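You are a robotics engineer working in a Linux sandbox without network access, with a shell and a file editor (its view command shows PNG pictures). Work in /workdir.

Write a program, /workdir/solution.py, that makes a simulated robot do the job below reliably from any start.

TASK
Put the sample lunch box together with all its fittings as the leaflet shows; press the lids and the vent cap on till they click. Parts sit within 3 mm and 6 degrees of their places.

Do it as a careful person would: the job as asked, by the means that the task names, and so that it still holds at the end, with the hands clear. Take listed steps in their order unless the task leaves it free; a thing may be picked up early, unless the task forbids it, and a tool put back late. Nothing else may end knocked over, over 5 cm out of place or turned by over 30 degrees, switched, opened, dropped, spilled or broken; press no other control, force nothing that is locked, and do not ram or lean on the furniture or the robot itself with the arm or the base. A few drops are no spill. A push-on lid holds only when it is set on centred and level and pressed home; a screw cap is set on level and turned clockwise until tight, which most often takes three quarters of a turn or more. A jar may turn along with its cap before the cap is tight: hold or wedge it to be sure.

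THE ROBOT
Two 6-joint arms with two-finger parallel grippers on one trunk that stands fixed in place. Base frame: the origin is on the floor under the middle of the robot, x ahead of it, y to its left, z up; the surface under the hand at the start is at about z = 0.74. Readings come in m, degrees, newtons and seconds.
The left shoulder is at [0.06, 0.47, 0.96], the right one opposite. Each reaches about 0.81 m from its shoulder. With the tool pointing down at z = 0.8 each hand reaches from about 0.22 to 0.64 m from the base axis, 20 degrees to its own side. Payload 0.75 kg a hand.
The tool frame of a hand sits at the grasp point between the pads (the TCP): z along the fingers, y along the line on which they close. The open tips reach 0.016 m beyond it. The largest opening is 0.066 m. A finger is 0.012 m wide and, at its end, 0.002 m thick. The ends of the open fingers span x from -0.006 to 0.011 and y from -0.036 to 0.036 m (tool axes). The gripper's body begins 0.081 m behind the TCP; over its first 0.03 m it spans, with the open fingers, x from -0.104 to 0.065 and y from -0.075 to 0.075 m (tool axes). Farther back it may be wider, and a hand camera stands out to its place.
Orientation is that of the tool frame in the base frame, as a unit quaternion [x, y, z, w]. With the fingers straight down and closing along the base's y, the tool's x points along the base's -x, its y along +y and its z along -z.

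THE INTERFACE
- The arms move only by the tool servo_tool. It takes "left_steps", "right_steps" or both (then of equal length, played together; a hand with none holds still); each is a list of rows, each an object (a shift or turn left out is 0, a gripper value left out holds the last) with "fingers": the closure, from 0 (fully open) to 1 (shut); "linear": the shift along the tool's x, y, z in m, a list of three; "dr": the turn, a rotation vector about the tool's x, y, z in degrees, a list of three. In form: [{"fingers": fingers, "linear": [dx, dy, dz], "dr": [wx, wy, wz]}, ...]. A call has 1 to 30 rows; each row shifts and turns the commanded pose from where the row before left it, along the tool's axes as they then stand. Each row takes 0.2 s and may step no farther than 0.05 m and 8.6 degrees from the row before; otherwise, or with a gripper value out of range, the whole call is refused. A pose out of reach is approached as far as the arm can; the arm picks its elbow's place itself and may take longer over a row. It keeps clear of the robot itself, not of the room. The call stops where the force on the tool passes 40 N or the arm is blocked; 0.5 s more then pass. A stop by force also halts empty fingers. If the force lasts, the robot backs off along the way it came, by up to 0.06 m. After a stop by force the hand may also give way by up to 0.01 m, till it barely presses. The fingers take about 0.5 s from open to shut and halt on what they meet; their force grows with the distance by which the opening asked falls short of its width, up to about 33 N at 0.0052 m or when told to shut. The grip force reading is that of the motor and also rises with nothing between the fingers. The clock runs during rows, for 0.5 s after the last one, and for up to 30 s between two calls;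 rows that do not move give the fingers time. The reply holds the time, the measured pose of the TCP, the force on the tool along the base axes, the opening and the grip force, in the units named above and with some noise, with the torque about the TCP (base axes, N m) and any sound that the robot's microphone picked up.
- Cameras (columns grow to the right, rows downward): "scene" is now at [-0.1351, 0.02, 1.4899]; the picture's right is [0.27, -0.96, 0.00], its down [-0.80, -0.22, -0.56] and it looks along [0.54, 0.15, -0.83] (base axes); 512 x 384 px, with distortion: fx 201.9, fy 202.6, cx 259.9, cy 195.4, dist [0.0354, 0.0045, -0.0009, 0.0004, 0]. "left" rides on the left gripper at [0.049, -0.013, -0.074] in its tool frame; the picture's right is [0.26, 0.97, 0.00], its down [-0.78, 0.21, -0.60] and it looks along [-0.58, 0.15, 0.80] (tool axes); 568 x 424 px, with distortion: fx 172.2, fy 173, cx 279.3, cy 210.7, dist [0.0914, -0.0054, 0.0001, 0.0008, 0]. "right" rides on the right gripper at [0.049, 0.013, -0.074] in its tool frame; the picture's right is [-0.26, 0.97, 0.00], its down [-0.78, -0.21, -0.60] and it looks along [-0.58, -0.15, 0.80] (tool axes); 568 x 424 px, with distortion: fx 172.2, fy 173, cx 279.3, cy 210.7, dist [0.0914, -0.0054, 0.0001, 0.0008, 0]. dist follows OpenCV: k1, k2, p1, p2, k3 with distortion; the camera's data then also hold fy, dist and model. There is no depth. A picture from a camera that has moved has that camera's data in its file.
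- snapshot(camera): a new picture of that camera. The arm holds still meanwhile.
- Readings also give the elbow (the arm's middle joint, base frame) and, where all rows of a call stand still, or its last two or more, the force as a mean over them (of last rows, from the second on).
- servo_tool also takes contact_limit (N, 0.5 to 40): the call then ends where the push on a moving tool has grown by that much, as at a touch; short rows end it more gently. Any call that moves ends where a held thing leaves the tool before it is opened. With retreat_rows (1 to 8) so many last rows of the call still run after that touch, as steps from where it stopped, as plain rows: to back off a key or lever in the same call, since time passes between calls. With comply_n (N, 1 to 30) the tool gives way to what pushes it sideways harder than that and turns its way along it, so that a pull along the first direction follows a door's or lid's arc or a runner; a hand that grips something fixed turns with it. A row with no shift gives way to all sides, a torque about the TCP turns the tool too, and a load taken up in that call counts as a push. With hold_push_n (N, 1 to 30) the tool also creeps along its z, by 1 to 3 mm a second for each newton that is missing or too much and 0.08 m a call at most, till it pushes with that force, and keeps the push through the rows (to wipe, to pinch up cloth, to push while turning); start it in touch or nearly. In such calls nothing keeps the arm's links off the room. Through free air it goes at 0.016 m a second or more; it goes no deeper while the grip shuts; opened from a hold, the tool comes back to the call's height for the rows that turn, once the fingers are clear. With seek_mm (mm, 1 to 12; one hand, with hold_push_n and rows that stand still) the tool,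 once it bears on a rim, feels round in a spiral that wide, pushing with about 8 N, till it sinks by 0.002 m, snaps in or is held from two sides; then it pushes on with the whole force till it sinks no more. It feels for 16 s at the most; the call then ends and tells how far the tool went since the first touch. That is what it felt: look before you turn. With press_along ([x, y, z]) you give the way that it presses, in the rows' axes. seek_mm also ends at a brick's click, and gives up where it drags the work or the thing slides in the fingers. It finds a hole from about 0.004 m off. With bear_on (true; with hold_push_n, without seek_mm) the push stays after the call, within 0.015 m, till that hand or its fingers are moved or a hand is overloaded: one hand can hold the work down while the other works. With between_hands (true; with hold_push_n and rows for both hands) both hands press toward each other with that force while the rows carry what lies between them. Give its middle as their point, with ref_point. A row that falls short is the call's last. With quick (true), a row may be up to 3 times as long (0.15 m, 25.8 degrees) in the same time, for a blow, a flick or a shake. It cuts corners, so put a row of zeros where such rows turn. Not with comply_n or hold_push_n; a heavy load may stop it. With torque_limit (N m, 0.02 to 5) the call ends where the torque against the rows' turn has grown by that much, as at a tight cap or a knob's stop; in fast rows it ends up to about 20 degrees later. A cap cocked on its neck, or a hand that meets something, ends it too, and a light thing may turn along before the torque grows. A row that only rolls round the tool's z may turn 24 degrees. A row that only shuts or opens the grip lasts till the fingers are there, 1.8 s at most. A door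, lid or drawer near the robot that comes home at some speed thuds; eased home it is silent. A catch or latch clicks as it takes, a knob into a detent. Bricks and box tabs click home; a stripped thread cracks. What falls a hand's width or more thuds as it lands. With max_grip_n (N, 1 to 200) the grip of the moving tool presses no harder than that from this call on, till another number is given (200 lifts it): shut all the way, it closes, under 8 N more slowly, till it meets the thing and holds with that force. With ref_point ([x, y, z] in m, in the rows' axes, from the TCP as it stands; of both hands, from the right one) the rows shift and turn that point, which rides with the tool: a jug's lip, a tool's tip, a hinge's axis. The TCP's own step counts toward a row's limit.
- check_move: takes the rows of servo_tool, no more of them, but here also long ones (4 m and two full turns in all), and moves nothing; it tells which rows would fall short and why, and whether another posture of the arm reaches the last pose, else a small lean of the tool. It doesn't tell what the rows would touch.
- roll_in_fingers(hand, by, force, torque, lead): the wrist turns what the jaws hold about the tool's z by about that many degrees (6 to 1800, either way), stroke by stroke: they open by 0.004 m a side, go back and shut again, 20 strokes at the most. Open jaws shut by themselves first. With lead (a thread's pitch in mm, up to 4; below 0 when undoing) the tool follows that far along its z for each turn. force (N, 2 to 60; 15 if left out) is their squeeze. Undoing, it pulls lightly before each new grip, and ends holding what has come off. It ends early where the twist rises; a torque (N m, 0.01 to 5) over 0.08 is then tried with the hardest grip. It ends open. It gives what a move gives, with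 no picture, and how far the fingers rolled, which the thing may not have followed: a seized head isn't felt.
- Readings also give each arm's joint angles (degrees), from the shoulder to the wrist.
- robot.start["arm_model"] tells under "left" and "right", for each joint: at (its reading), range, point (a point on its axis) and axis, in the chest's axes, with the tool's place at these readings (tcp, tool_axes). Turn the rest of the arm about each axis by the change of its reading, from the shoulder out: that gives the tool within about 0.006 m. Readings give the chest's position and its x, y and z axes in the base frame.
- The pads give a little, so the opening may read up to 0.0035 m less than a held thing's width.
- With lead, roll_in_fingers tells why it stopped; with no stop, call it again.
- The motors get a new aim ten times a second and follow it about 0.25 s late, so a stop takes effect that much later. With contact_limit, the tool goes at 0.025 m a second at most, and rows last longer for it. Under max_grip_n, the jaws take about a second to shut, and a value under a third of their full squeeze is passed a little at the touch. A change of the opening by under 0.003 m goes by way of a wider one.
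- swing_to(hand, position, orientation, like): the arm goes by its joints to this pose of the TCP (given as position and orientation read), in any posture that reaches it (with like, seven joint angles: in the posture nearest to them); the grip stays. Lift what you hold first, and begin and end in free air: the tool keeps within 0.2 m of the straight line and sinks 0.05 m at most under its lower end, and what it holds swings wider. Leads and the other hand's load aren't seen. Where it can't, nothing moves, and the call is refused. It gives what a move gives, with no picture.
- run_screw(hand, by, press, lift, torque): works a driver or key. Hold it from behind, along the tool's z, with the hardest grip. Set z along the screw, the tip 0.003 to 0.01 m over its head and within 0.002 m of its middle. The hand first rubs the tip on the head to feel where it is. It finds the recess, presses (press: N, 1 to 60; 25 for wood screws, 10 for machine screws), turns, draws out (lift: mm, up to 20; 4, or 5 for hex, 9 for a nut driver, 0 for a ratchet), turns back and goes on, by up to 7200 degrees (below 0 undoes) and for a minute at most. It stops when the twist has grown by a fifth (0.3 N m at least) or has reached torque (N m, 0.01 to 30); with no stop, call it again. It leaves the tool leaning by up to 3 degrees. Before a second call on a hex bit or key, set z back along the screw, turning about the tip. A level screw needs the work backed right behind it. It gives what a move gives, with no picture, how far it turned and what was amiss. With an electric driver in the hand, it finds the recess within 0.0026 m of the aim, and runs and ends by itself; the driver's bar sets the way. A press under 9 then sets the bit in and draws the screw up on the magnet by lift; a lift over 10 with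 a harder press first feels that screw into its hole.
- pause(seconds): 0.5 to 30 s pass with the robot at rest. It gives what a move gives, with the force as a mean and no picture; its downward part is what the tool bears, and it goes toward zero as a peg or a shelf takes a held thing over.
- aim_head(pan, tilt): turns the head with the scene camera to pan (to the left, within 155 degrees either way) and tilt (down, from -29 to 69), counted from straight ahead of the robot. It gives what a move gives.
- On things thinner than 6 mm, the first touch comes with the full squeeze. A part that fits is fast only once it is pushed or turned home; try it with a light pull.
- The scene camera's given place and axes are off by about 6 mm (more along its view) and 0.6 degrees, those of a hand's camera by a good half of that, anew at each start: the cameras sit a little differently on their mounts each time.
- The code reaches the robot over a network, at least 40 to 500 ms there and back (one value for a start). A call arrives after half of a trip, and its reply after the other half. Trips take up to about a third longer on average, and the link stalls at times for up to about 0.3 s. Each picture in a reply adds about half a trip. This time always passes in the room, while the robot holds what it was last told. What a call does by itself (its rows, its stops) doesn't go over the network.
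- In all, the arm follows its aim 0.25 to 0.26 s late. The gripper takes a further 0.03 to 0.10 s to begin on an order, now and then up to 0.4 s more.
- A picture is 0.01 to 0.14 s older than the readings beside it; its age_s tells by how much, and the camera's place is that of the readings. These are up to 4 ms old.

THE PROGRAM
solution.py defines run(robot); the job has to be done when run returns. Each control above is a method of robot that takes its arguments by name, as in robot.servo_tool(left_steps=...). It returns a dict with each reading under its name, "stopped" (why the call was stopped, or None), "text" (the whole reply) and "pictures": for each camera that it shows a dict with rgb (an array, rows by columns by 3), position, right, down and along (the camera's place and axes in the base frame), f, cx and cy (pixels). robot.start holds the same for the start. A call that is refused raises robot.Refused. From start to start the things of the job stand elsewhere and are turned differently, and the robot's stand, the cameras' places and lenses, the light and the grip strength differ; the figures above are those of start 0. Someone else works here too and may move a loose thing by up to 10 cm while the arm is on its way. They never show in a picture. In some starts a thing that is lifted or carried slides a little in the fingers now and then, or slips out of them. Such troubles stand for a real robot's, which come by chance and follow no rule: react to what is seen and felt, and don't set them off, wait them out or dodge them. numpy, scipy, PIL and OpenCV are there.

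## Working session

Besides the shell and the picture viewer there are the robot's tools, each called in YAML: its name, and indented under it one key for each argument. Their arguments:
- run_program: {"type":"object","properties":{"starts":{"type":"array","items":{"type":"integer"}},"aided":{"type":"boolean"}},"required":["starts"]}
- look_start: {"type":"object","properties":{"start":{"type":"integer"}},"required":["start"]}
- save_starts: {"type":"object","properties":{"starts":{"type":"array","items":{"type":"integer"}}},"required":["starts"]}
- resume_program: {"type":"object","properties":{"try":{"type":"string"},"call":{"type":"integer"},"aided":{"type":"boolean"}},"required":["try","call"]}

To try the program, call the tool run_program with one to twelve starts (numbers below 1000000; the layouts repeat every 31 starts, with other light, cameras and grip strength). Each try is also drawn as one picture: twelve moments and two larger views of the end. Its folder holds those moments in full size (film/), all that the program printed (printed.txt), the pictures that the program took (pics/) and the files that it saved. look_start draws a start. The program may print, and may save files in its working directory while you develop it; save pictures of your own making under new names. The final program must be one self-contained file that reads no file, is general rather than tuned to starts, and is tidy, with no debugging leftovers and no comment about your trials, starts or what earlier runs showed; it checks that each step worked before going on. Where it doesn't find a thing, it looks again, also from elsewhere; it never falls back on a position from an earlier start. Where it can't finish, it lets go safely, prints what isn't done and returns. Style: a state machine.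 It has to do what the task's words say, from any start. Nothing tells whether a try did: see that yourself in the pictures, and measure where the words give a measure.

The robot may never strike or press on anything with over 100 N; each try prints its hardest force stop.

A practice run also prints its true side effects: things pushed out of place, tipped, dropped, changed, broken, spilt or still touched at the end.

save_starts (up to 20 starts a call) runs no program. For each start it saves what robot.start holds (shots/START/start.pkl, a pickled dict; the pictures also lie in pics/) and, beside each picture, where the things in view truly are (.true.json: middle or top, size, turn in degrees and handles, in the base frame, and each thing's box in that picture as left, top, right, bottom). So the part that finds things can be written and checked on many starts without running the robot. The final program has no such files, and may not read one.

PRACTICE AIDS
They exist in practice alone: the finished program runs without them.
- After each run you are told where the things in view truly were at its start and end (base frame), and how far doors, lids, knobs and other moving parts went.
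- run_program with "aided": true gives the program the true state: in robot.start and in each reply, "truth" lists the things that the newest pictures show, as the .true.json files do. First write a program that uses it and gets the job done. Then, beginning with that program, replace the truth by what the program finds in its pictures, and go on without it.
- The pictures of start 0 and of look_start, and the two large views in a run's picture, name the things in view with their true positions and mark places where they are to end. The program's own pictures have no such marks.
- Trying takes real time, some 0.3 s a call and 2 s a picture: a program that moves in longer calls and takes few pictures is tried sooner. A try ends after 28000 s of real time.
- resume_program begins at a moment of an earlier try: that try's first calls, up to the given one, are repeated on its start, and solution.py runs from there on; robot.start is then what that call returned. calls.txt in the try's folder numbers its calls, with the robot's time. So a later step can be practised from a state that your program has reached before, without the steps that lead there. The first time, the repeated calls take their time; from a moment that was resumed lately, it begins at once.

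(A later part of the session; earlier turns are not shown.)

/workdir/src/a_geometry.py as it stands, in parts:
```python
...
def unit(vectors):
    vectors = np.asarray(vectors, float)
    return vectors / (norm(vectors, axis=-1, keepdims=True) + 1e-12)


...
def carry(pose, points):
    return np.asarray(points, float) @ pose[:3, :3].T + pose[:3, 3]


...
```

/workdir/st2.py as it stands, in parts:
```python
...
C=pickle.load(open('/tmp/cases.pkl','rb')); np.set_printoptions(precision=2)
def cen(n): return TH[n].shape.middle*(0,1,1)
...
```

```bash
cd /workdir && cat src/d_vision.py src/g_room.py; cat exp/common.py exp/log.py; cat sm.sh
```

```text
# ---------------------------------------------------------------- pictures

# Colours as shares of the table top's red, green and blue, which takes out a camera's cast.
COLOURS = {name: np.array(value, np.float32) for name, value in {
    "table": (1.0, 1.0, 1.0), "white": (1.28, 1.34, 1.44), "wood": (0.88, 0.73, 0.60),
    "green": (0.75, 0.97, 0.94), "orange": (1.25, 0.68, 0.29), "purple": (0.70, 0.54, 1.02),
    "yellow": (1.0, 0.89, 0.38), "pink": (1.22, 0.75, 0.96), "blue": (0.54, 0.88, 1.35),
    "red": (1.04, 0.26, 0.25), "black": (0.25, 0.26, 0.28)}.items()}

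RAIL_ROWS = 32
Fit = namedtuple("Fit", "pose support count covariance")


def sample(image, pixels, method=cv2.INTER_LINEAR):
    """The image's values at an array of (column, row) places."""
    grid = np.asarray(pixels, np.float32)
    flat = grid.reshape(-1, grid.shape[-2], 2)
    values = cv2.remap(image, flat[..., 0], flat[..., 1], method, borderMode=cv2.BORDER_REPLICATE)
    return values.reshape(grid.shape[:-1] + image.shape[2:])


def off_colour(rgb, colour):
    """What is left of pixels when every shade of one colour is taken out."""
    colour = unit(colour).astype(np.float32)
    return norm(rgb - (rgb @ colour)[..., None] * colour, axis=-1)


def camera_pose(picture):
    left, _, right = np.linalg.svd(np.array([picture["right"], picture["down"], picture["along"]], float).T)
    return pose_of(left @ right, 1000 * np.array(picture["position"]))


class View:
    """One picture with its lens, its camera's pose and what stands in its way."""

    def __init__(self, picture, pose, tint, blinds=()):
        self.picture, self.pose, self.tint = picture, pose, tint
        self.focal = np.array([picture["f"], picture.get("fy", picture["f"])])
        self.centre = np.array([picture["cx"], picture["cy"]]) - 0.5
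        self.distortion = np.array(picture.get("dist", np.zeros(5)), float)
        self.rgb = (np.asarray(picture["rgb"]) / tint).astype(np.float32)
        self.size = np.array(self.rgb.shape[1::-1])
        self.masked = np.zeros(self.rgb.shape[:2], np.uint8)
        self.masked[-RAIL_ROWS:] = 1
        for shape, place in blinds:
            self.masked |= self.silhouette(shape, place, 3)

    def likeness(self, name):
        """How much each pixel looks like a colour, from 0 to 1."""
        rgb = cv2.GaussianBlur(self.rgb, (0, 0), 0.7) + 0.02
        hue, wanted = unit(rgb) - unit(np.ones(3)), unit(COLOURS[name]) - unit(np.ones(3))
        depth = hue @ wanted / (wanted @ wanted)
        stray = norm(hue - depth[..., None] * wanted, axis=-1) / (0.3 * norm(wanted) * depth.clip(0.7) + 0.012)
        likeness = np.clip((depth - 0.3) / 0.4, 0, 1) * np.exp(-stray ** 2)
        if name in ("white", "wood"):
            likeness *= np.clip((1.9 - depth) / 0.5, 0, 1)
        if name == "white":
            likeness *= np.clip((rgb[..., 2] - 0.7) / 0.4, 0, 1)
        if name == "yellow":
            likeness *= 1 - self.likeness("wood")
        return likeness.astype(np.float32)

    def project(self, points):
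        """The pixels of points given in the camera's frame."""
        flat = np.clip(points[..., :2] / np.maximum(points[..., 2:], 1e-3), -2.2, 2.2)
        x, y = flat[..., 0], flat[..., 1]
        k1, k2, p1, p2, _ = self.distortion
        r2 = x * x + y * y
        gain = 1 + r2 * (k1 + k2 * r2) + 2 * (p1 * y + p2 * x)
        return np.stack([x * gain + p2 * r2, y * gain + p1 * r2], -1) * self.focal + self.centre

    def pixels(self, points):
        return self.project(carry(inverse(self.pose), points))

    def rays(self, pixels):
        lens = np.array([[self.focal[0], 0, self.centre[0]], [0, self.focal[1], self.centre[1]], [0, 0, 1]])
        pixels = np.asarray(pixels, float).reshape(-1, 1, 2)
        flat = cv2.undistortPointsIter(pixels, lens, self.distortion, None, None, (3, 30, 1e-6))[:, 0]
        return np.c_[flat, np.ones(len(flat))] @ self.pose[:3, :3].T

    def shows(self, pixels):
        inside = ((pixels > 3) & (pixels < self.size - 4)).all(-1)
        whole = np.clip(pixels, 0, self.size - 1).round().astype(int)
        return inside & (self.masked[whole[..., 1], whole[..., 0]] == 0)

    def silhouette(self, shape, pose, grow=0):
        mask = np.zeros_like(self.masked)
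        for solid in shape.solids:
            points = carry(inverse(self.pose) @ pose, solid.corners)
            flat = (points[:, :2] / np.maximum(points[:, 2:], 3)).astype(np.float32)
            rim = cv2.convexHull(flat)[:, 0]
            rim = np.concatenate(np.linspace(rim, np.roll(rim, -1, 0), 8, endpoint=False, axis=1))
            cv2.fillPoly(mask, [self.project(np.c_[rim, np.ones(len(rim))]).round().astype(np.int32)], 1)
        return cv2.dilate(mask, np.ones((2 * grow + 1,) * 2, np.uint8)) if grow else mask


class Matcher:
    """Fits a shape's pose to the edges in one view."""

    def __init__(self, view, shape, others=()):
        self.view, self.shape = view, shape
        self.others = others
        self.colour = COLOURS[shape.colour]

    def visible(self, pose):
        """The outline's points that show, with their pixels, outward normals and kinds."""
        view, eye = self.view, self.view.pose[:3, 3]
        outline = self.shape.outline(carry(inverse(pose), eye), pose[2, :3])
        points = carry(pose, outline.points)
        pixels = view.pixels(points)
        along = view.pixels(points + 0.1 * outline.tangents @ pose[:3, :3].T) - pixels
        inward = view.pixels(points + 0.1 * outline.inward @ pose[:3, :3].T) - pixels
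        normals = unit(along[:, ::-1] * (1, -1))
        normals *= -np.sign((normals * inward).sum(1, keepdims=True))
        keep = view.shows(pixels)
        for shape, place in self.others:
            for reach in (-1.5, 1.5):
                beside = points[keep] + reach * outline.inward[keep] @ pose[:3, :3].T
                depth = shape.depth(eye, beside, place)
                alike = shape.colour == self.shape.colour and outline.kinds[keep] != BRIGHT_EDGE
                keep[keep] = np.where(alike, np.isinf(depth), depth >= 1)
        keep = np.flatnonzero(keep)
        cells = np.c_[pixels[keep] // 2.5, normals[keep].round()]
        keep = keep[np.unique(cells, axis=0, return_index=True)[1]]
        return outline.points[keep], pixels[keep], normals[keep], outline.kinds[keep]

    def edge_offsets(self, pixels, normals, kinds, reach):
        """How far along each normal the picture's edge lies, and how clear it is (0 to 1)."""
        steps = np.arange(-reach - 2, reach + 2.1, 0.5)
        sideways = normals[:, ::-1] * (1, -1)
        line = pixels[:, None] + steps[:, None] * normals[:, None]
        profile = np.mean([sample(self.view.rgb, line + k * sideways[:, None], cv2.INTER_CUBIC)
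                           for k in (-1.5, -0.5, 0.5, 1.5)], axis=0)
        slope = 2 * gaussian_filter1d(profile, 1.3, axis=1, order=1)
        foreign = 2 * gaussian_filter1d(off_colour(profile, self.colour), 1.5, axis=1, order=1)
        vivid = off_colour(np.ones(3, np.float32), self.colour)
        bright = -slope.mean(2) / 0.07
        warming = gaussian_filter1d(slope[..., 0] - 0.89 * slope[..., 2], 1.5, axis=1)
        pale = np.max([bright, norm(slope, axis=2) / 0.17, np.tanh(warming / 0.022)], axis=0)
        fading = -slope @ unit(self.colour - self.colour.mean())
        coloured = np.maximum(foreign / (0.02 + 0.1 * vivid), 0.6 * np.tanh(fading / (0.02 + 0.1 * vivid)))
        response = np.choose(kinds[:, None], [coloured, bright, -0.7 * bright, pale, np.maximum(coloured, bright)])
        peaks = np.zeros_like(response)
        middle = response[:, 1:-1]
        peaks[:, 1:-1] = np.where((middle >= response[:, :-2]) & (middle > response[:, 2:]), middle.clip(0), 0)
        peaks *= abs(steps) <= reach
        best = (peaks * np.exp(-(steps / reach) ** 2)).argmax(1).clip(1, len(steps) - 2)
        rows = np.arange(len(pixels))
        before, at, after = (response[rows, best + k] for k in (-1, 0, 1))
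        offsets = steps[best] + 0.5 * np.clip(0.5 * (before - after) / (before - 2 * at + after - 1e-9), -1, 1)
        return offsets, np.clip(1.5 * peaks[rows, best] - 0.3, 0, 1)

    def jacobian(self, pose, points, normals):
        seen = inverse(self.view.pose) @ pose
        base = self.view.project(carry(seen, points))
        moved = [self.view.project(carry(seen @ from_twist(0.01 * step), points)) for step in np.eye(6)]
        return np.stack([((pixels - base) * normals).sum(1) / 0.01 for pixels in moved], 1)

    def search(self, guess, covariance, tries=4):
        """Likely poses within the covariance, by a random search from coarse to fine."""
        points, pixels, normals, kinds = self.visible(guess)
        if len(points) < 8:
            return []
        jacobian = self.jacobian(guess, points, normals)
        doubt = np.sqrt(np.median(((jacobian @ covariance) * jacobian).sum(1)))
        random = np.random.default_rng(0)
        chosen = random.permutation(len(points))[:140]
        low = np.maximum(pixels.min(0) - 4 * doubt - 10, 0).astype(int)
        high = np.minimum(pixels.max(0) + 4 * doubt + 10, self.view.size).astype(int)
        points, normals, kinds = points[chosen], normals[chosen], kinds[chosen]
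        window = np.s_[low[1]:high[1], low[0]:high[0]]
        rgb = cv2.GaussianBlur(self.view.rgb[window], (0, 0), 0.7)
        vivid = off_colour(unit(np.ones(3)), self.colour)
        foreign = np.minimum(off_colour(rgb, self.colour) / (norm(rgb, axis=2) + 0.05) / max(vivid, 0.1), 1)
        layers = np.dstack([foreign, 2.5 * np.log(rgb.mean(2) + 0.2)]).astype(np.float32)
        clear = 1.0 - self.view.masked[window].astype(np.float32)
        seen, root = inverse(self.view.pose) @ guess, np.linalg.cholesky(covariance)
        draws = random.normal(size=(1200, 6)) * 1.2
        for blur in np.geomspace(np.clip(0.6 * doubt, 1.2, 7), 0.9, 5):
            weight = cv2.GaussianBlur(clear, (0, 0), blur)[..., None] + 1e-3
            soft = cv2.GaussianBlur(layers * clear[..., None], (0, 0), blur) / weight
            slopes = np.stack([cv2.Sobel(soft, -1, 1, 0), cv2.Sobel(soft, -1, 0, 1)], -1) * (np.hypot(blur, 1) / 8)
            slopes *= clear[..., None, None] / (norm(slopes, axis=-1, keepdims=True) + 0.12)
            slopes[[0, -1]] = slopes[:, [0, -1]] = 0
            twists = draws @ root.T
            turned = points @ Rotation.from_rotvec(twists[:, 3:], degrees=True).as_matrix().transpose(0, 2, 1)
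            spots = self.view.project(carry(seen, turned + twists[:, None, :3])).round().astype(int)
            spots = np.clip(spots - low, 0, high - low - 1)
            hue, light = (slopes[spots[..., 1], spots[..., 0]] * normals[:, None]).sum(-1).transpose(2, 0, 1)
            pale = np.max([0.8 * hue, -light, 0.5 * light], axis=0)
            rise = np.choose(kinds, [hue, -light, light, pale, np.maximum(hue, -light)])
            best = draws[np.argsort(0.003 * (draws ** 2).sum(1) - rise.clip(-0.1).mean(1))[:30]]
            draws = np.r_[best, best[random.integers(0, 30, 450)]
                          + random.multivariate_normal(np.zeros(6), 0.4 * np.cov(best.T), 450)]
        return [guess @ from_twist(root @ draw) for draw in best[:5 * tries:5]]

    def refine(self, pose, guess, covariance, reaches=(3.5, 2.5, 1.5)):
        """The pose near `pose` that best suits both the edges and the guess."""
        stiffness = np.linalg.inv(covariance)
        for reach in reaches:
            points, pixels, normals, kinds = self.visible(pose)
            if len(points) < 8:
                return Fit(guess, 0.0, 0, covariance)
            offsets, clearness = self.edge_offsets(pixels, normals, kinds, reach)
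            jacobian, strayed = self.jacobian(pose, points, normals), to_twist(inverse(guess) @ pose)
            trust = clearness * np.where(kinds == BRIGHT_EDGE, 0.6, 1) / (0.3 + 0.003 * len(points))
            step = np.zeros(6)
            for scale in np.geomspace(reach, max(0.2 * reach, 0.45), 6):
                weights = trust / (1 + ((offsets - jacobian @ step) / scale) ** 2) ** 2
                information = jacobian.T @ (jacobian * weights[:, None]) + stiffness
                step = np.linalg.solve(information, jacobian.T @ (weights * offsets) - stiffness @ strayed)
            pose = pose @ from_twist(step)
        agreement = np.minimum(2 * clearness, 1) * np.exp(-0.5 * ((offsets - jacobian @ step) / 0.7) ** 2)
        return Fit(pose, agreement.mean(), len(points), np.linalg.inv(information))

    def fit(self, guess, covariance, tries=1, enough=0.66):
        """The best fit within the covariance; further tries begin elsewhere in it, till the support is enough."""
        stiffness, fits = np.linalg.inv(covariance), []

        def merit(fit):
            strayed = to_twist(inverse(guess) @ fit.pose)
            return fit.support * min(2 * fit.count / (fits[0].count + 1), 1) - 0.004 * strayed @ stiffness @ strayed

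        twists = np.random.default_rng(0).multivariate_normal(np.zeros(6), 1.5 * covariance, tries)
        for index, twist in enumerate(twists):
            start, width = (guess @ from_twist(twist), 0.4) if index else (guess, 1)
            fits += [self.refine(pose, guess, covariance) for pose in [start] + self.search(start, width * covariance, 2)]
            if max(map(merit, fits)) > enough:
                break
        return max(fits, key=merit)


# ---------------------------------------------------------------- free room

class Room:
    """How high things stand on the table, with several margins around them."""

    CORNER, SIZE = np.array([100, -520]), np.array([720, 1100])
    MARGINS = (1, 2, 4, 7)

    def __init__(self, placed):
        heights = np.zeros(self.SIZE, np.uint8)
        solids = [carry(pose, solid.corners) for shape, pose in placed for solid in shape.solids]
        for corners in sorted(solids, key=lambda corners: corners[:, 2].max()):
            rim = cv2.convexHull((8 * (corners[:, :2] - self.CORNER)[:, ::-1]).astype(np.int32))
            cv2.fillConvexPoly(heights, rim, int(np.clip(corners[:, 2].max() - TABLE + 0.5, 0, 255)), shift=3)
        self.maps = np.stack([cv2.dilate(heights, cv2.getStructuringElement(cv2.MORPH_ELLIPSE, (2 * margin + 1,) * 2))
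                              for margin in self.MARGINS], -1)

    def heights(self, points):
        cells = np.clip(points[..., :2] - self.CORNER + 0.5, 0, self.SIZE - 1).astype(int)
        return self.maps[cells[..., 0], cells[..., 1]]

    def clearance(self, poses, points):
        """For each pose, the widest margin that its points keep sideways, or 0."""
        poses = np.asarray(poses, np.float32)
        points = points.astype(np.float32) @ poses[:, :3, :3].transpose(0, 2, 1) + poses[:, None, :3, 3]
        levels = points[..., 2:] - TABLE
        free = ((self.heights(points) <= np.maximum(levels, 0)) & (levels > -3)).all(1)
        return np.r_[0, self.MARGINS][free.sum(1)]


DOWN = spin(Y, 180)
BEARINGS = np.array([spin(Z, toward) @ spin(Y, -tilt) @ spin(Z, roll) @ DOWN for tilt in range(0, 61, 12)
                     for toward in range(-120, 121, 20 if tilt else 360) for roll in range(0, 360, 20)])


def viewpoint(arm, room, target, distance, wish):
    """Joint angles from which an arm's camera sees a point well; wish(angles, sights) adds to their cost."""
    sights = unit([(0, -0.25, 1), (0, -0.42, 1), (0.5, -0.5, 1), (-0.5, -0.5, 1), (0, 0.1, 1)]) @ arm.mount[:3, :3].T
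    spots = arm.mount[:3, 3] + np.concatenate([sights * distance * stretch for stretch in (1, 1.3, 1.8)])
    costs = np.repeat(np.add.outer((0, 30, 70), (2, 0, 15, 15, 20)).ravel(), len(BEARINGS)).astype(float)
    poses = np.concatenate([shift(*target) @ BEARINGS @ shift(*-spot) for spot in spots])
    angles, sights = arm.angles_for(poses), unit(target - (poses @ arm.mount)[:, :3, 3])
    costs += wish(angles, sights)
    order = np.flatnonzero(arm.linkage.margin(angles) > 4)
    order = order[np.argsort(costs[order])]
    hand = hand_points(WIDEST)
    for first in range(0, len(order), 100):
        some = order[first:first + 100]
        clear = room.clearance(shift(z=-25) @ poses[some], hand) == Room.MARGINS[-1]
        if clear.any():
            return angles[some[clear][0]], costs[some[clear][0]]
    return None, np.inf

np.set_printoptions(precision=1,suppress=True,linewidth=170)
import pickle,types,time,traceback
NAMES={'orange pot':'orange sauce pot','purple pot':'purple sauce pot','spoon':'thick spoon','fork':'thick fork','box lid':'lunch box lid','box':'sample lunch box','numeral rack':'numeral holder'}
LOG=[]; SNAPS=[]; G=types.SimpleNamespace(calls=0,t=0,out=None,tag='',truth={},fresh={},reply=None)
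def P(*a):
    if G.out is None: G.out=open('out.txt','w')
    print('%.0f'%G.t,*[('%.2f'%x if isinstance(x,float) else x) for x in a],file=G.out,flush=True)
class Rec:
    def __init__(s,robot):
        s.r=robot; s.start=robot.start; s.Refused=robot.Refused; G.truth={t['name']:t for t in robot.start.get('truth',[])}
    def __getattr__(s,n):
        def f(**k):
            r=getattr(s.r,n)(**k); G.calls+=1; G.t=r.get('time',G.t)
            if n=='snapshot': G.fresh={t['name']:t for t in r.get('truth',[])}; G.truth={**G.truth,**G.fresh}
            else:
                G.reply=r
                for l in r['text'].split('\n'):
                    if 'short by' in l or not l.startswith(('time','left','right','chest','head','stops so far')): P('   TEXT',l[:260])
            return r
        return f
def TT(n): t=G.truth[NAMES.get(n,n)]; return on_table(1000*t['centre'][0],1000*t['centre'][1],t['yaw'])
def wrapm(cls,name):
    def deco(f):
        old=getattr(cls,name); setattr(cls,name,lambda *a,**k:f(old,*a,**k))
    return deco
@wrapm(Arm,'look')
def _(old,a):
    v=old(a); pic=dict(v.picture); pic['rgb']=cv2.imencode('.png',np.asarray(pic['rgb'],np.uint8))[1]
    LOG.append(dict(h=a.side,tag=G.tag,t=G.t,pic=pic,opening=a.opening,truth=G.truth,fresh=list(G.fresh),fits=[])); return v
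@wrapm(Matcher,'fit')
def _(old,m,g,c,*r):
    G.fit=old(m,g,c,*r); G.guess=g; G.cov=c; return G.fit
@wrapm(Bench,'fit')
def _(old,b,v,t,d):
    poses={x.name:x.pose for x in b.known()}; f=old(b,v,t,d); tr=G.fresh.get(NAMES.get(t.name,t.name))
    LOG[-1]['fits'].append(dict(name=t.name,guess=G.guess,cov=G.cov,pose=f.pose,support=f.support,count=f.count,poses=poses))
    dm=carry(f.pose,t.shape.middle)-carry(G.guess,t.shape.middle)
    P('  fit#%d'%(len(LOG)-1),t.name,{Hands.SLID:'loose',Hands.GRIPPED:'tight',Hands.DROOPED:'tight'}.get(d,''),float(f.support),f.count,'d',np.r_[dm,turn_vector(f.pose[:3,:3]@G.guess[:3,:3].T)],*(['err',carry(f.pose,t.shape.middle)-1000*np.array(tr['centre']),'tilt',tr['tilt']] if tr else []))
    return f
@wrapm(Arm,'line')
def _(old,a,*g,**k):
    z=a.pose[2,3]; old(a,*g,**k); P('    line dz %.0f miss'%(g[-1][2,3]-z),carry(a.pose,TIP)-carry(g[-1],TIP),'w %.1f'%a.opening)
@wrapm(Arm,'grip')
def _(old,a,w):
    old(a,w); P('    grip',float(w),'->',a.opening,G.reply[a.side+'_grip_force'])
def save(robot,arms):
    st=dict(robot.start); st['pictures']={k:{**p,'rgb':None} for k,p in st.get('pictures',{}).items()}
    pickle.dump(dict(log=LOG,snaps=SNAPS,start=st,cal={a.side:(a.offsets,a.mount,a.tint,a.flange) for a in arms}),open('log.pkl','wb'))
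def rel(n):
    t=G.truth[NAMES.get(n,n)]; b=TT('box'); return carry(inverse(b),1000*np.array(t['centre'])),wrap(t['yaw']-heading(b[:3,0])),t['tilt'],1000*np.array(t['foot_top_z'])-740

for _s in State:
    if _s is State.END: continue
    def _mk(name):
        @wrapm(Job,name)
        def _(old,j):
            SNAPS.append((G.calls,G.t,name,freeze(j))); G.tag=name; P(name.upper(),*([j.part.name] if j.part and name in('plan','search') else []),*(['!!',j.trouble] if name=='recover' else []))
            try: r=old(j)
            except Trouble:
                if name=='check': result(j)
                raise
            if name=='plan': P('  route',j.route.way.name,j.arm.side,float(j.route.cost),'open',j.route.hold.opening,'at',carry(j.route.hold.pose,TIP),'tilt',float(angle_between((j.part.pose@j.route.hold.pose)[:3,2],-Z)),*([j.route.spot[:2,3]] if j.route.spot is not None else []))
            if name=='calibrate':
                for a in j.arms: P('  cal',a.side,a.offsets,a.flange[:3,3])
                for t in j.bench.things:
                    tr=G.truth.get(NAMES.get(t.name,t.name))
                    if not t.placed: P('  !! MISSING',t.name)
                    elif tr and (norm(t.middle-1000*np.array(tr['centre']))>10 or t is j.bench.box): P('  off',t.name,t.middle-1000*np.array(tr['centre']),float(wrap(heading(t.pose[:3,0])-tr['yaw'])))
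            if name=='check': result(j)
            return r
    _mk(_s.name.lower())
def result(j):
    if G.truth: P('RESULT',j.part.name,j.part.fitted,'tries',j.tries,*rel(j.part.name))
@wrapm(Arm,'push')
def _(old,a,f):
    z=a.pose[:3,3]; old(a,f); P('    push',f,a.pose[:3,3]-z,a.clicks)
@wrapm(Finder,'find')
def _(old,f,things,*a):
    r=old(f,things,*a)
    if len(things)==1:
        t=things[0]; tr=G.truth.get(NAMES.get(t.name,t.name))
        P('  find#%d'%(len(LOG)-1),t.name,np.array(sorted([100*s.merit for s in r])[::-1][:4]).round(),*(['err',t.middle-1000*np.array(tr['centre']),'up',t.pose[2,:3],'tilt',tr['tilt']] if tr and t.placed else []))
    return r
import io,zlib,base64
def _objs(j): return [j.robot,j.bench,j.hands,*j.arms,*j.bench.things,Hold,Route,*Way]
def freeze(j):
    O=_objs(j)
    class Pk(pickle.Pickler):
        def persistent_id(s,o): return next((i for i,x in enumerate(O) if x is o),None)
    b=io.BytesIO(); Pk(b).dump(({**j.__dict__,'trouble':None},j.bench.__dict__,[{k:v for k,v in a.__dict__.items() if k!='linkage'} for a in j.arms],[a.linkage.__dict__ for a in j.arms],[{k:getattr(t,k) for k in('carrier','local','fitted','lies')} for t in j.bench.things],G.truth)); return zlib.compress(b.getvalue())
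def thaw(j,data):
    O=_objs(j)
    class U(pickle.Unpickler):
        def persistent_load(s,i): return O[i]
    a,b,c,l,d,G.truth=U(io.BytesIO(zlib.decompress(data))).load(); j.__dict__.update(a); j.bench.__dict__.update(b)
    for x,y in [*zip(j.arms,c),*zip([a.linkage for a in j.arms],l),*zip(j.bench.things,d)]: x.__dict__.update(y)
RESUME=None
def run(robot):
    robot=Rec(robot); t0=time.process_time()
    if RESUME:
        robot.start,(G.calls,G.t,name,data)=pickle.loads(base64.b64decode(RESUME)); j=Job(robot); thaw(j,data)
        def first(): del j.calibrate; return State[name.upper()]
        j.calibrate=first
    else: j=Job(robot)
    try: j.run()
    except Exception: P(traceback.format_exc()); print('CRASH')
    P('cpu',time.process_time()-t0)
    save(robot,j.arms)
#!/bin/bash
# summary of runs
for d in /workdir/runs/$1_*; do echo "== $(basename $d)"; /workdir/lg.sh $(basename $d) | grep "RECOV\|RESULT\|MISS\| off [^b]\|Error\|File\|route [RD][ER]\|TEXT\|cpu" | grep -v "heard: snap" | python3 -c "
import sys,re
NOM={'grooved divider':(5.5,0,21.5),'short divider':(-42.6,0,21.5),'orange pot':(51,-29,18),'purple pot':(51,29,18),'orange pot lid':(51,-29,30),'purple pot lid':(51,29,30),'cutlery rest':(0,0,44),'spoon':(0,-13.6,49.5),'fork':(0,13.6,49.5),'box lid':(0,0,72.6),'vent cap':(0,0,89)}
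ok=[];n=0
for l in sys.stdin:
    m=re.search(r'RESULT (.*) (True|False) tries (\d+) \[(.*?)\] (\S+) (\S+)',l)
    if m:
        d=sum((float(a)-b)**2 for a,b in zip(m[4].split(),NOM[m[1]]))**.5
        ok.append('%.1f'%d+('x'+m[3])*(m[3]!='1'))
        if d<2.3 and m[2]=='True' and float(m[6])<3: continue
    n+=1
    if n<${2:-9}: print(l.rstrip()[:170])
print('  ',' '.join(ok))
"; done
```

```bash
cd /workdir && cat ft.sh lg.sh st.py st2.py; for s in 20 30; do ./lg.sh 025_start$s | awk '/PLAN fork/{f=1} /PLAN box lid/{f=0} f' | cut -c1-170; done
```

```text
#!/bin/bash
# ft.sh run from to
/workdir/lg.sh $1 | awk -v a=$2 -v b=$3 '$1>=a && $1<=b' | grep -v "CHOOSE\|APPROACH\|PLAN\|SEARCH" | cut -c1-140
#!/bin/bash
grep -v "joints allow" runs/$1/out.txt | sed 's/  */ /g; s/\[ /[/g; s/ \]/]/g; s/array//g; s/np.float64//g'
# gathers in-hand/check cases: (name, tag, view, guess, tool, others, truth pose in the estimated frame)
from core import *
import multiprocessing as mp
def one(r):
    out=[]
    for i,e in enumerate(load(r)):
        F=e['fits']; box=[f for f in F if f['name']=='box']; P=[f for f in F if f['name']!='box']
        if e['tag'] in('lower','bring','check') and box and P and box[0]['support']>.5 and NAMES[P[0]['name']] in e['fresh'] and NAMES['box'] in e['fresh']:
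            n=P[0]['name']; tr=e['truth'][NAMES[n]]; tb=e['truth'][NAMES['box']]; B=box[0]['pose']; v=vw(e); a=e['arm']
            c=1000*(np.array(tr['centre'])-tb['centre'])+B[:3,3]+31*Z
            pic={**e['pic'],'rgb':cv2.imencode('.png',e['pic']['rgb'])[1]}
            out.append(dict(r=r,i=i,n=n,tag=e['tag'],c=c,B=B,tr=tr,fits=P,pic=pic,cam=v.pose,tint=v.tint,opening=e['opening'],tool=a.pose_at(a.angles_in(e['pic'])),h=e['h']))
    return out
if __name__=='__main__':
    with mp.Pool(2) as p: C=sum(p.map(one,[f.split('/')[1] for a in sys.argv[1:] for f in sorted(glob.glob(f'runs/{a}*/log.pkl'))]),[])
    pickle.dump(C,open('/tmp/cases.pkl','wb')); print(len(C))
from core import *
C=pickle.load(open('/tmp/cases.pkl','rb')); np.set_printoptions(precision=2)
def cen(n): return TH[n].shape.middle*(0,1,1)
def err(c,p): return (carry(p,cen(c['n']))-c['c'])@c['B'][:3,:3]
if __name__=='__main__':
  for n in ('grooved divider','short divider','orange pot','orange pot lid','cutlery rest','spoon','fork'):
    for tag in('bring','lower','check'):
        S=list({c['r']:c for c in C[::-1] if c['n']==n and c['tag']==tag}.values()); o=f'{n[:14]:14} {tag} {len(S)}'
        for k,g in (('prior',lambda c:c['fits'][0]['guess']),('tight',lambda c:c['fits'][0]['pose']),('loose',lambda c:c['fits'][-1]['pose']))[:3-(tag=='check')]:
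            E=np.array([err(c,g(c)) for c in S]); o+=f' | {k} m'+' '.join('%4.1f'%x for x in E.mean(0))+' s'+' '.join('%.1f'%x for x in E.std(0))
        print(o)
721 PLAN fork
721 route DIRECT right 39.90 open 19 at [-5. 0. 13.9] tilt 39.88
721 APPROACH
734 fit#93 fork 0.91 101 d [1.1 -1.9 0.2 0.1 0.1 -0.1] err [-2.6 -2.5 0.9] tilt 0
734 PICK
736 line dz -51 miss [-3.1 -1.3 -2.5] w 19.5
736 fit#94 fork 0.64 116 d [0. 1.3 -0.3 -0.3 -0.1 -0.1] err [-2.5 -1.1 0.3] tilt 0
738 grip 19.00 -> 19.50 0.00
740 line dz -14 miss [0.5 1.1 1.4] w 19.5
741 line dz -1 miss [-1.1 -1.1 -0.3] w 19.5
743 grip 0.00 -> 11.70 33.00
746 line dz 70 miss [-1.3 -1. -2.1] w 11.7
746 fit#95 fork tight 0.70 82 d [-0. 0.4 0.4 0.4 -0.1 -0.5] err [-2.4 -0.1 -0.3] tilt 1
746 fit#95 fork loose 0.71 83 d [0. 0.7 0.3 0.5 -0.1 -0.4] err [-2.4 0.3 -0.4] tilt 1
746 BRING
750 fit#96 fork tight 0.68 82 d [-0. 0.4 0.4 0.3 -0.1 -0.4] err [-2.5 0. 0.4] tilt 1
750 fit#96 fork loose 0.67 83 d [-0. 0.7 0.3 0.4 -0. -0.4] err [-2.5 0.3 0.3] tilt 1
750 fit#96 box 0.88 233 d [-0.7 1. 0.2 -0.1 -0. 0.] err [-2.6 0.9 0.8] tilt 0
754 line dz -53 miss [-0.3 -1.8 -3.5] w 11.7
754 LOWER
755 line dz 3 miss [0.4 -0.7 2.] w 11.7
755 fit#97 fork tight 0.65 82 d [-0.2 0.4 0.5 0.2 0. -0.1] err [-2.7 -0.5 0.8] tilt 0
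755 fit#97 fork loose 0.66 81 d [-0.2 0.8 0.3 0.5 0. -0.1] err [-2.7 -0. 0.5] tilt 0
755 fit#97 box 0.78 151 d [0.2 0.9 0.1 -0. -0.1 0.] err [-2.4 1.8 0.8] tilt 0
758 line dz -10 miss [0.3 -1.4 -1.1] w 11.7
759 line dz -7 miss [0.8 0.1 1.6] w 11.7
761 line dz 0 miss [0.3 0. 0.2] w 11.7
761 RELEASE
763 grip 17.00 -> 16.80 0.10
766 line dz 70 miss [0.4 -1.8 -3.2] w 16.8
766 CHECK
767 grip 66.00 -> 65.90 0.20
767 fit#98 box 0.91 253 d [-0.2 -1.1 0.1 -0. 0. -0.1] err [-2.6 0.7 0.9] tilt 0
767 fit#98 fork 0.80 99 d [2. 0.2 0.4 0.1 0.2 0.2] err [-3. -1.4 1.4] tilt 0
767 RESULT fork True tries 1 [-1.6 16.2 49.] 0.00 0 [43. 56.]
767 CHOOSE
538 PLAN fork
538 route DIRECT left 15.50 open 22 at [-20. 0. 10.2] tilt 14.96
538 APPROACH
543 fit#73 fork 0.78 142 d [0.3 -0.7 0. 0.1 0.2 0.3] err [3.1 -2.8 0.7] tilt 0
543 PICK
545 line dz -52 miss [0.7 0.1 1.] w 41.6
545 fit#74 fork 0.83 148 d [0.2 -0.2 -0.3 0.3 0.2 -0.] err [3.4 -3. 0.4] tilt 0
546 grip 22.00 -> 21.70 0.10
548 line dz -18 miss [-0.1 0.3 0.1] w 21.7
550 grip 0.00 -> 11.90 32.90
552 line dz 70 miss [-0.1 0.4 0.2] w 11.9
552 fit#75 fork tight 0.77 101 d [-0.3 0.7 -0.4 0.3 0.1 0.1] err [3.2 -3.5 -0.7] tilt 0
552 fit#75 fork loose 0.77 100 d [-0.3 0.7 -0.4 0.3 0.1 0.1] err [3.2 -3.4 -0.7] tilt 0
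552 BRING
556 fit#76 fork tight 0.74 100 d [-0.1 0.5 -0.1 -0.1 0.1 0.2] err [3.3 -4. 0.9] tilt 0
556 fit#76 fork loose 0.74 101 d [-0.1 0.6 -0.2 -0.2 0.1 0.1] err [3.3 -3.8 0.9] tilt 0
556 fit#76 box 0.87 218 d [0.5 -0.6 0.4 0.1 -0. 0.] err [2.7 -2.8 0.7] tilt 0
559 line dz -55 miss [1. 1. -0.1] w 11.9
559 LOWER
560 line dz -1 miss [1.2 -0.5 -0.2] w 11.9
560 fit#77 fork tight 0.73 101 d [0. 0.2 -0.2 -0.2 -0.1 0.2] err [3.1 -4.4 0.9] tilt 0
560 fit#77 fork loose 0.74 103 d [0. 1.6 -0.3 -0.7 -0. 0.1] err [3.2 -3.1 0.9] tilt 0
560 fit#77 box 0.80 170 d [0.2 1. -0.2 -0. 0. 0.2] err [2.8 -1.8 0.5] tilt 0
562 line dz -8 miss [-1.1 2.4 -1.6] w 11.9
564 line dz -7 miss [0.2 0.3 2.] w 11.9
565 line dz -0 miss [-1.2 0.5 0.] w 11.9
565 RELEASE
567 grip 17.00 -> 16.80 0.10
569 line dz 70 miss [0.7 -0.1 0.8] w 16.8
569 CHECK
570 grip 66.00 -> 66.10 0.10
570 fit#78 box 0.85 292 d [-0.6 -0.3 -0. 0.1 -0. -0.2] err [2.2 -2.1 0.5] tilt 0
570 fit#78 fork 0.61 143 d [-1.5 0.9 0.2 0. 0.1 -0.2] err [3.2 -3.4 0.8] tilt 0
570 RESULT fork True tries 1 [-1.8 11. 49.] 0.00 0 [43. 56.]
570 CHOOSE
```

```bash
cd /workdir && cat src/e_kinematics.py src/h_calibration.py; ls runs | tail -30 | tr '\n' ' '
```

```text
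# ---------------------------------------------------------------- kinematics

class Linkage:
    """An arm's six joints: swivel, shoulder, elbow, forearm roll, wrist pitch and tool roll."""

    LOW = np.array([-150, -80, 31, -150, 14, -166])
    HIGH = np.array([150, 69, 155, 150, 118, 166])

    def __init__(self, model, chest):
        points = 1000 * np.array(model["point"])
        side = model["axis"][0][2]
        self.signs = np.array([side, 1, 1, side, 1, side])
        angles = self.signed(model["at"])
        self.shoulder = 1000 * np.array(chest) + points[1]
        self.upper = (turn(Z * angles[0]) @ turn(Y * angles[1])).T @ (points[3] - points[1]) * (1, 0, 1)
        self.fore = norm(points[5] - points[3])
        self.hand = norm(1000 * np.array(model["tcp"]) - points[5])

    def signed(self, readings):
        return np.delete(readings, 2) * self.signs

    def frames(self, angles):
        """The tool's pose, and each joint's axis and a point on it."""
        rotation, rotations = np.eye(3), []
        for axis, angle in zip((Z, Y, Y, Z, Y, Z), angles):
            rotation = rotation @ turn(axis * angle)
            rotations.append(rotation)
        elbow = self.shoulder + rotations[1] @ self.upper
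        wrist = elbow + rotations[2][:, 2] * self.fore
        axes = np.array([r[:, i] for r, i in zip(rotations, (2, 1, 1, 2, 1, 2))])
        points = np.array([self.shoulder, self.shoulder, elbow, wrist, wrist, wrist])
        return pose_of(rotation, wrist + rotation[:, 2] * self.hand), axes, points

    def tool(self, angles):
        return self.frames(angles)[0]

    def jacobian(self, angles):
        """The tool's shift and turn, along the base axes, for a degree of each joint."""
        tool, axes, points = self.frames(angles)
        return np.c_[np.radians(np.cross(axes, tool[:3, 3] - points)), axes].T

    def angles(self, tools):
        """The joint angles for one or many tool poses; out of reach, the elbow comes out straight."""
        x, y, z = np.moveaxis(tools[..., :3, 3] - tools[..., :3, 2] * self.hand - self.shoulder, -1, 0)
        upper, crook = norm(self.upper), np.arctan2(self.upper[0], self.upper[2])
        stretch = (x * x + y * y + z * z - upper ** 2 - self.fore ** 2) / (2 * upper * self.fore)
        bend = np.arccos(np.clip(stretch, -1, 1))
        swivel = np.arctan2(y, x)
        slope = np.arctan2(np.hypot(x, y), z) - np.arctan2(self.fore * np.sin(bend), upper + self.fore * np.cos(bend))
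        across = np.stack([-np.sin(swivel), np.cos(swivel), 0 * swivel], -1)
        along = np.cross(across, Z) * np.sin(slope + bend)[..., None] + Z * np.cos(slope + bend)[..., None]
        rest = np.stack([np.cross(across, along), across, along], -2) @ tools[..., :3, :3]
        return np.degrees(np.stack([swivel, slope - crook, bend + crook, np.arctan2(rest[..., 1, 2], rest[..., 0, 2]),
                                    np.arccos(np.clip(rest[..., 2, 2], -1, 1)),
                                    np.arctan2(rest[..., 2, 1], -rest[..., 2, 0])], -1))

    def margin(self, angles):
        """How far the nearest joint limit is."""
        return np.minimum(angles - self.LOW, self.HIGH - angles).min(-1)

    def lags(self, angles):
        """Where friction and weight leave each joint, from its command, as it falls and as it rises."""
        tool, axes, points = self.frames(angles)
        outward = np.cross(axes[1], Z)
        shoulder, elbow = ((tool[:3, 3] + points[3]) / 2 - points[1:3]) @ outward / 1000
        return np.array([[0.31, 3.87 * shoulder, 3.5 * elbow, 0.22, 0.3, 0.3],
                         [-0.31, 0.88 * shoulder, 2.9 * elbow - 0.85, -0.22, -0.1, -0.3]])


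# ---------------------------------------------------------------- calibration

class Calibration:
    """A Kalman filter for the arms' joint offsets and camera mounts, and for the box's place."""

    def __init__(self, arms, box):
        self.arms, self.box, self.first_pose = arms, box, box.pose
        joints, mount, flange = (1.2, 0.7, 0.7, 3.0, 1.0, 2.8), (2.6, 2.6, 4.2, 0.35, 0.35, 0.35), (0.7, 0.7, 0.7)
        self.covariance = spread(*2 * (joints + mount + flange), 20, 20, 5)
        self.state = np.zeros(len(self.covariance))
        self.apply(self.state)

    def apply(self, state):
        for arm, own in zip(self.arms, state[:-3].reshape(2, -1)):
            arm.offsets, arm.mount, arm.flange = own[:6], arm.given_mount @ from_twist(own[6:12]), shift(*own[12:])
        self.box.pose = self.first_pose @ shift(*state[-3:-1]) @ spin(Z, state[-1])

    def absorb(self, arm, matcher, place, wobble, least):
        """Learns from where a picture shows a shape that the state puts at place(tool)."""
        def seen(state):
            self.apply(state)
            tool = arm.pose_at(arm.angles_in(matcher.view.picture))
            return inverse(tool @ arm.mount) @ place(tool)

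        varied = [seen(self.state + 0.01 * step) for step in np.eye(len(self.state))]
        expected = seen(self.state)
        slopes = np.stack([to_twist(inverse(expected) @ pose) / 0.01 for pose in varied], 1)
        doubt = slopes @ self.covariance @ slopes.T + wobble
        guess = matcher.view.pose @ expected
        fit = matcher.fit(guess, doubt, 16)
        if fit.support < 0.57 or fit.count < least:
            return False
        gain = self.covariance @ slopes.T @ np.linalg.inv(doubt)
        self.state = self.state + gain @ to_twist(inverse(guess) @ fit.pose)
        self.covariance = self.covariance - gain @ (doubt - fit.covariance) @ gain.T
        self.apply(self.state)
        return True

    def learn_fingers(self, arm, picture, opening):
        matcher = Matcher(View(picture, arm.view_of(picture, opening).pose, arm.tint), fingers_shape(opening))
        return self.absorb(arm, matcher, lambda tool: tool, spread(0.1, 0.1, 0.15, 0.1, 0.1, 0.1), 60)

    def learn_box(self, arm, picture, opening):
        matcher = Matcher(arm.view_of(picture, opening), self.box.shape)
        return self.absorb(arm, matcher, lambda tool: self.box.pose, spread(0.3, 0.3, 0.3, 0.15, 0.15, 0.1), 220)
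022_start2 022_start3 022_start4 022_start5 022_start7 022_start8 023_start11 023_start12 023_start13 023_start14 023_start15 023_start16 023_start5 023_start9 024_start22 024_start26 024_start27 024_start30 025_start17 025_start18 025_start19 025_start20 025_start21 025_start22 025_start24 025_start25 025_start27 025_start28 025_start29 025_start30 
```

```bash
cd /workdir && cat show.py core.py; python3 show.py 025_start20 97,98 110; cp v/a.png v/b.png; python3 show.py 025_start30 77,78 110; python3 -c "
import cv2,numpy as np
a=cv2.imread('v/a.png');b=cv2.imread('v/b.png');print(a.shape,b.shape);cv2.imwrite('v/a.png',np.vstack([b,a]))"
```

```text
# show.py run idx[,idx..] [mm] : fits of the pictures; mm>0 zooms on the first fit
from core import *
ims=[]
args=sys.argv[1:]; mm=float(args.pop()) if len(args)%2 else 0
for run,ii in zip(args[::2],args[1::2]):
  L=load(run)
  for i in map(int,ii.split(',')):
    e=L[i]; v=vw(e); B=Bench(); S={t.name:t.shape for t in B.things}
    items=[(S[f['name']],f['pose'],[(S[n],p) for n,p in f['poses'].items() if n!=f['name']]) for f in e['fits']]
    im=zoom(v,carry(items[0][1],items[0][0].middle),mm,(420,360),items) if mm and items else draw(v,items,1.25)
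    cv2.putText(im,'%s #%d '%(run,i)+' '.join('%s %.2f'%(f['name'][:9],f['support']) for f in e['fits']),(3,12),0,.4,(0,255,0)); ims.append(im)
tile(ims,min(len(ims),4 if mm else 2))
import glob,pickle
for f in sorted(glob.glob('/workdir/src/[a-y]_*.py')): exec(compile(open(f).read(),f,'exec'))
np.set_printoptions(precision=1,suppress=True,linewidth=170)
def camT(p):
    u,_,v=np.linalg.svd(np.array([p['right'],p['down'],p['along']],float).T); return pose_of(u@v,1000*np.array(p['position']))
def truthT(e,name):
    t=[t for t in e['truth'] if t['name']==name]
    return on_table(1000*t[0]['centre'][0],1000*t[0]['centre'][1],t[0]['yaw']) if t else None
def draw(view,items,scale=2,crop=None):
    im=view.rgb[...,::-1]*np.array([.92,1,1.04]); im=np.clip(255*(im/1.55)**0.8,0,255).astype(np.uint8)
    im=cv2.resize(im,None,fx=scale,fy=scale,interpolation=cv2.INTER_CUBIC); allp=[]
    for it in items:
        pts,px,n,k=Matcher(view,it[0],it[2] if len(it)>2 else ()).visible(it[1]); allp.append(px)
        for u,kk in zip((px+.5)*scale-.5,k): cv2.circle(im,tuple(np.round(u*16).astype(int)),14,[(0,0,255),(255,0,0),(0,255,255),(255,0,255),(0,255,0)][kk],-1,cv2.LINE_AA,4)
    if crop:
        px=np.concatenate(allp) if allp else np.zeros((0,2)); c=(px.min(0)+px.max(0))/2*scale if len(px) else view.size*scale/2
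        im=cv2.getRectSubPix(im,crop,(float(int(c[0])),float(int(c[1]))))
    return im
def tile(ims,c,f='/workdir/v/a.png'):
    ims=list(ims)
    while len(ims)%c: ims.append(ims[0]*0)
    cv2.imwrite(f,np.vstack([np.hstack(ims[i:i+c]) for i in range(0,len(ims),c)]))
import types,sys,time
def load(run):
    D=pickle.load(open(glob.glob(f'/workdir/runs/{run}/log.pkl')[0],'rb')); r=types.SimpleNamespace(start=D['start']); arms={}
    for h,c in D['cal'].items():
        a=arms[h]=Arm(r,h); a.offsets,a.mount,a.tint=c[:3]
        if len(c)>3: a.flange=c[3]
    for e in D['log']:
        e['arm']=arms.get(e['h'])
        if e['pic']['rgb'].ndim<3: e['pic']['rgb']=cv2.imdecode(e['pic']['rgb'],1)
    return D['log']
def vw(e):
    if 'view' not in e: e['view']=e['arm'].view_of(e['pic'],e['opening'])
    return e['view']
def tT(e,n):
    t=e['truth'][n]; return on_table(1000*t['centre'][0],1000*t['centre'][1],t['yaw'])
def tone(rgb,gain=1): return np.clip(255*(np.clip(gain*rgb[...,::-1]*np.array([.92,1,1.04]),0,9)/1.55)**0.8,0,255).astype(np.uint8)
def zoom(v,c,mm,size,items=(),xdir=None,gain=1):
    eye=v.pose[:3,3]; z=unit(c-eye)
    x=unit(np.cross(z,Z)) if xdir is None else unit(xdir-z*(xdir@z))
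    y=np.cross(z,x)
    if y[2]>0: x,y=-x,-y
    s=mm/size[0]; u,w=np.meshgrid((np.arange(size[0])-size[0]/2)*s,(np.arange(size[1])-size[1]/2)*s)
    im=np.ascontiguousarray(tone(sample(v.rgb,v.pixels(c+u[...,None]*x+w[...,None]*y),cv2.INTER_CUBIC),gain))
    for it in items:
        pts,px,n,k=Matcher(v,it[0],it[2] if len(it)>2 else ()).visible(it[1]); P=carry(it[1],pts)-eye; P=P/(P@z)[:,None]*norm(c-eye)
        for p,kk in zip(P,k): cv2.circle(im,(int(16*(p@x/s+size[0]/2)),int(16*(p@y/s+size[1]/2))),12,[(0,0,255),(255,0,0),(0,255,255),(255,0,255),(0,255,0)][kk],-1,cv2.LINE_AA,4)
    return im
import json
NAMES={'grooved divider':'grooved divider','short divider':'short divider','orange pot':'orange sauce pot','purple pot':'purple sauce pot','orange pot lid':'orange pot lid','purple pot lid':'purple pot lid','cutlery rest':'cutlery rest','spoon':'thick spoon','fork':'thick fork','box lid':'lunch box lid','vent cap':'vent cap','box':'sample lunch box','divider holder':'divider holder','numeral holder':'numeral holder'}
def shot_truth(s):
    d={}
    for f in glob.glob(f'/workdir/shots/{s}/pics/*.true.json'):
        j=json.load(open(f))
        for t in (j if isinstance(j,list) else j.get('things',j.get('truth'))): d[t['name']]=t
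    return d
NAMES['numeral rack']='numeral holder'
def NS(r): return 6 if r<'022' else 8
TH={t.name:t for t in Bench().things}
(360, 840, 3) (360, 840, 3)
```

View /workdir/v/a.png

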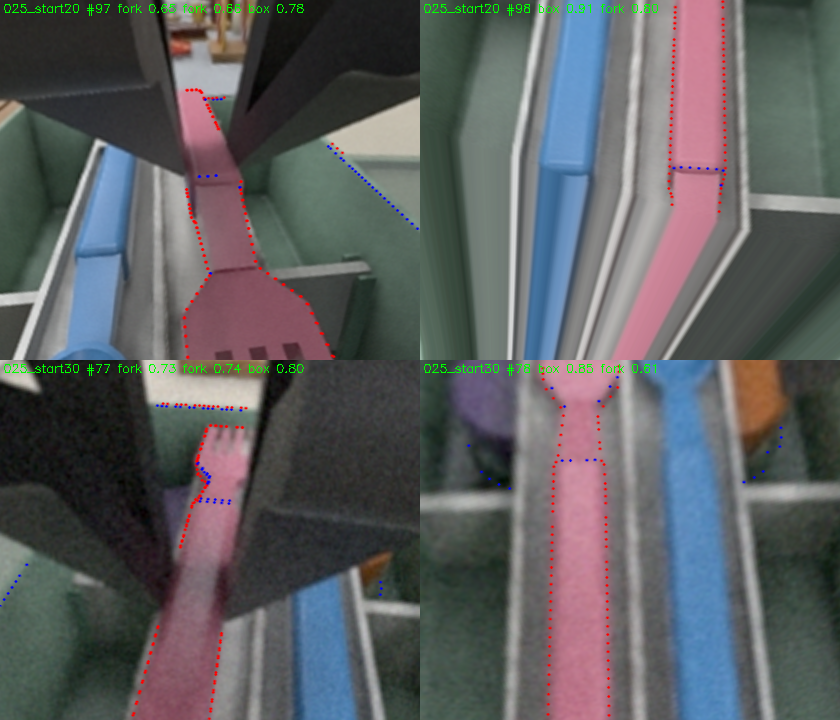

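```bash
cd /workdir && cat > st4.py <<'E'
from st2 import *
# relative error in the tool frame, by hand
for grp in (('spoon','fork'),('orange pot lid','purple pot lid'),('orange pot','purple pot'),('cutlery rest',)):
  for tag in ('bring','lower'):
    for h in ('left','right'):
        S=list({(c['r'],c['n']):c for c in C[::-1] if c['n'] in grp and c['tag']==tag and c['h']==h}.values())
        if not S: continue
        o=f'{grp[0][:14]:14} {tag} {h:5} {len(S):2}'
        for k,g in (('prior',lambda c:c['fits'][0]['guess']),('tight',lambda c:c['fits'][0]['pose']),('loose',lambda c:c['fits'][-1]['pose'])):
            def fr(c):
                y=unit(c['tool'][:3,1]*(1,1,0)); return np.c_[np.cross(Z,y),y,Z]
            E=np.array([(carry(g(c),cen(c['n']))-c['c'])@fr(c) for c in S]); o+=f' | {k} m'+' '.join('%4.1f'%x for x in np.median(E,0))+' s'+' '.join('%.1f'%x for x in E.std(0))
        print(o)
E
OMP_NUM_THREADS=1 python3 st4.py
```

```text
spoon          bring left  33 | prior m 0.3 -0.2 -0.0 s1.2 0.6 1.0 | tight m 0.2 -0.1  0.2 s0.6 0.5 0.7 | loose m 0.2 -0.2  0.3 s0.7 0.6 0.9
spoon          bring right  5 | prior m 0.8  0.1  0.1 s0.7 0.1 0.3 | tight m 0.4  0.1  0.3 s0.5 0.1 0.2 | loose m 0.3  0.2  0.6 s0.4 0.1 0.9
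spoon          lower left  33 | prior m-0.4  0.0  0.0 s1.3 0.4 1.0 | tight m-0.1  0.2  0.2 s0.8 0.4 0.8 | loose m-0.1  0.1  0.2 s1.2 0.4 1.5
spoon          lower right  5 | prior m 0.9  0.0  0.6 s1.0 0.4 0.5 | tight m 0.6 -0.0  0.7 s0.6 0.4 0.5 | loose m 0.6 -0.0  0.6 s0.4 0.3 0.6
orange pot lid bring left  13 | prior m-0.3  0.4  0.3 s1.0 0.6 1.1 | tight m-0.1  0.3  0.1 s0.8 0.6 0.7 | loose m-0.3  0.4 -0.1 s0.8 0.6 0.9
orange pot lid bring right 25 | prior m 0.0  0.5  0.1 s1.2 0.8 0.6 | tight m 0.1  0.5  0.4 s0.9 0.8 0.4 | loose m-0.3  0.4 -0.1 s0.9 0.8 0.7
orange pot lid lower left  13 | prior m-0.4  0.3  0.2 s1.2 0.7 0.8 | tight m-0.6  0.4  0.6 s1.1 0.7 0.8 | loose m-1.3  0.4  0.3 s1.1 0.7 1.1
orange pot lid lower right 24 | prior m-0.4 -0.1  0.2 s1.1 0.6 0.8 | tight m-0.2 -0.1  0.4 s0.9 0.6 0.7 | loose m-0.9 -0.2 -0.0 s1.0 0.6 1.1
orange pot     bring left  18 | prior m 0.1  0.1  0.7 s0.7 0.7 0.7 | tight m 0.1  0.1  0.9 s0.5 0.7 0.4 | loose m-0.0  0.1  1.0 s0.7 0.7 0.4
orange pot     bring right 22 | prior m 0.1  0.1  0.7 s1.1 0.8 0.5 | tight m-0.1  0.1  0.8 s0.9 0.8 0.4 | loose m-0.1  0.1  0.9 s1.0 0.8 0.5
orange pot     lower left  18 | prior m 0.0 -0.0  0.5 s0.9 0.7 0.6 | tight m 0.0 -0.0  0.7 s0.7 0.7 0.5 | loose m-0.2 -0.0  0.7 s0.6 0.7 0.5
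orange pot     lower right 22 | prior m-0.1  0.1  0.8 s1.0 0.7 0.7 | tight m-0.2  0.1  1.0 s0.8 0.6 0.6 | loose m-0.1  0.1  1.0 s0.8 0.6 0.6
cutlery rest   bring left  19 | prior m 0.2  0.1  0.2 s1.4 0.7 2.3 | tight m 0.2 -0.0  0.3 s1.3 0.7 1.6 | loose m-0.2  0.1  0.2 s1.5 0.7 0.3
cutlery rest   lower left  19 | prior m 0.2  0.2  0.3 s1.1 0.5 1.0 | tight m 0.3  0.2  0.2 s0.7 0.5 0.4 | loose m 0.2  0.2  0.2 s0.7 0.5 0.3
```

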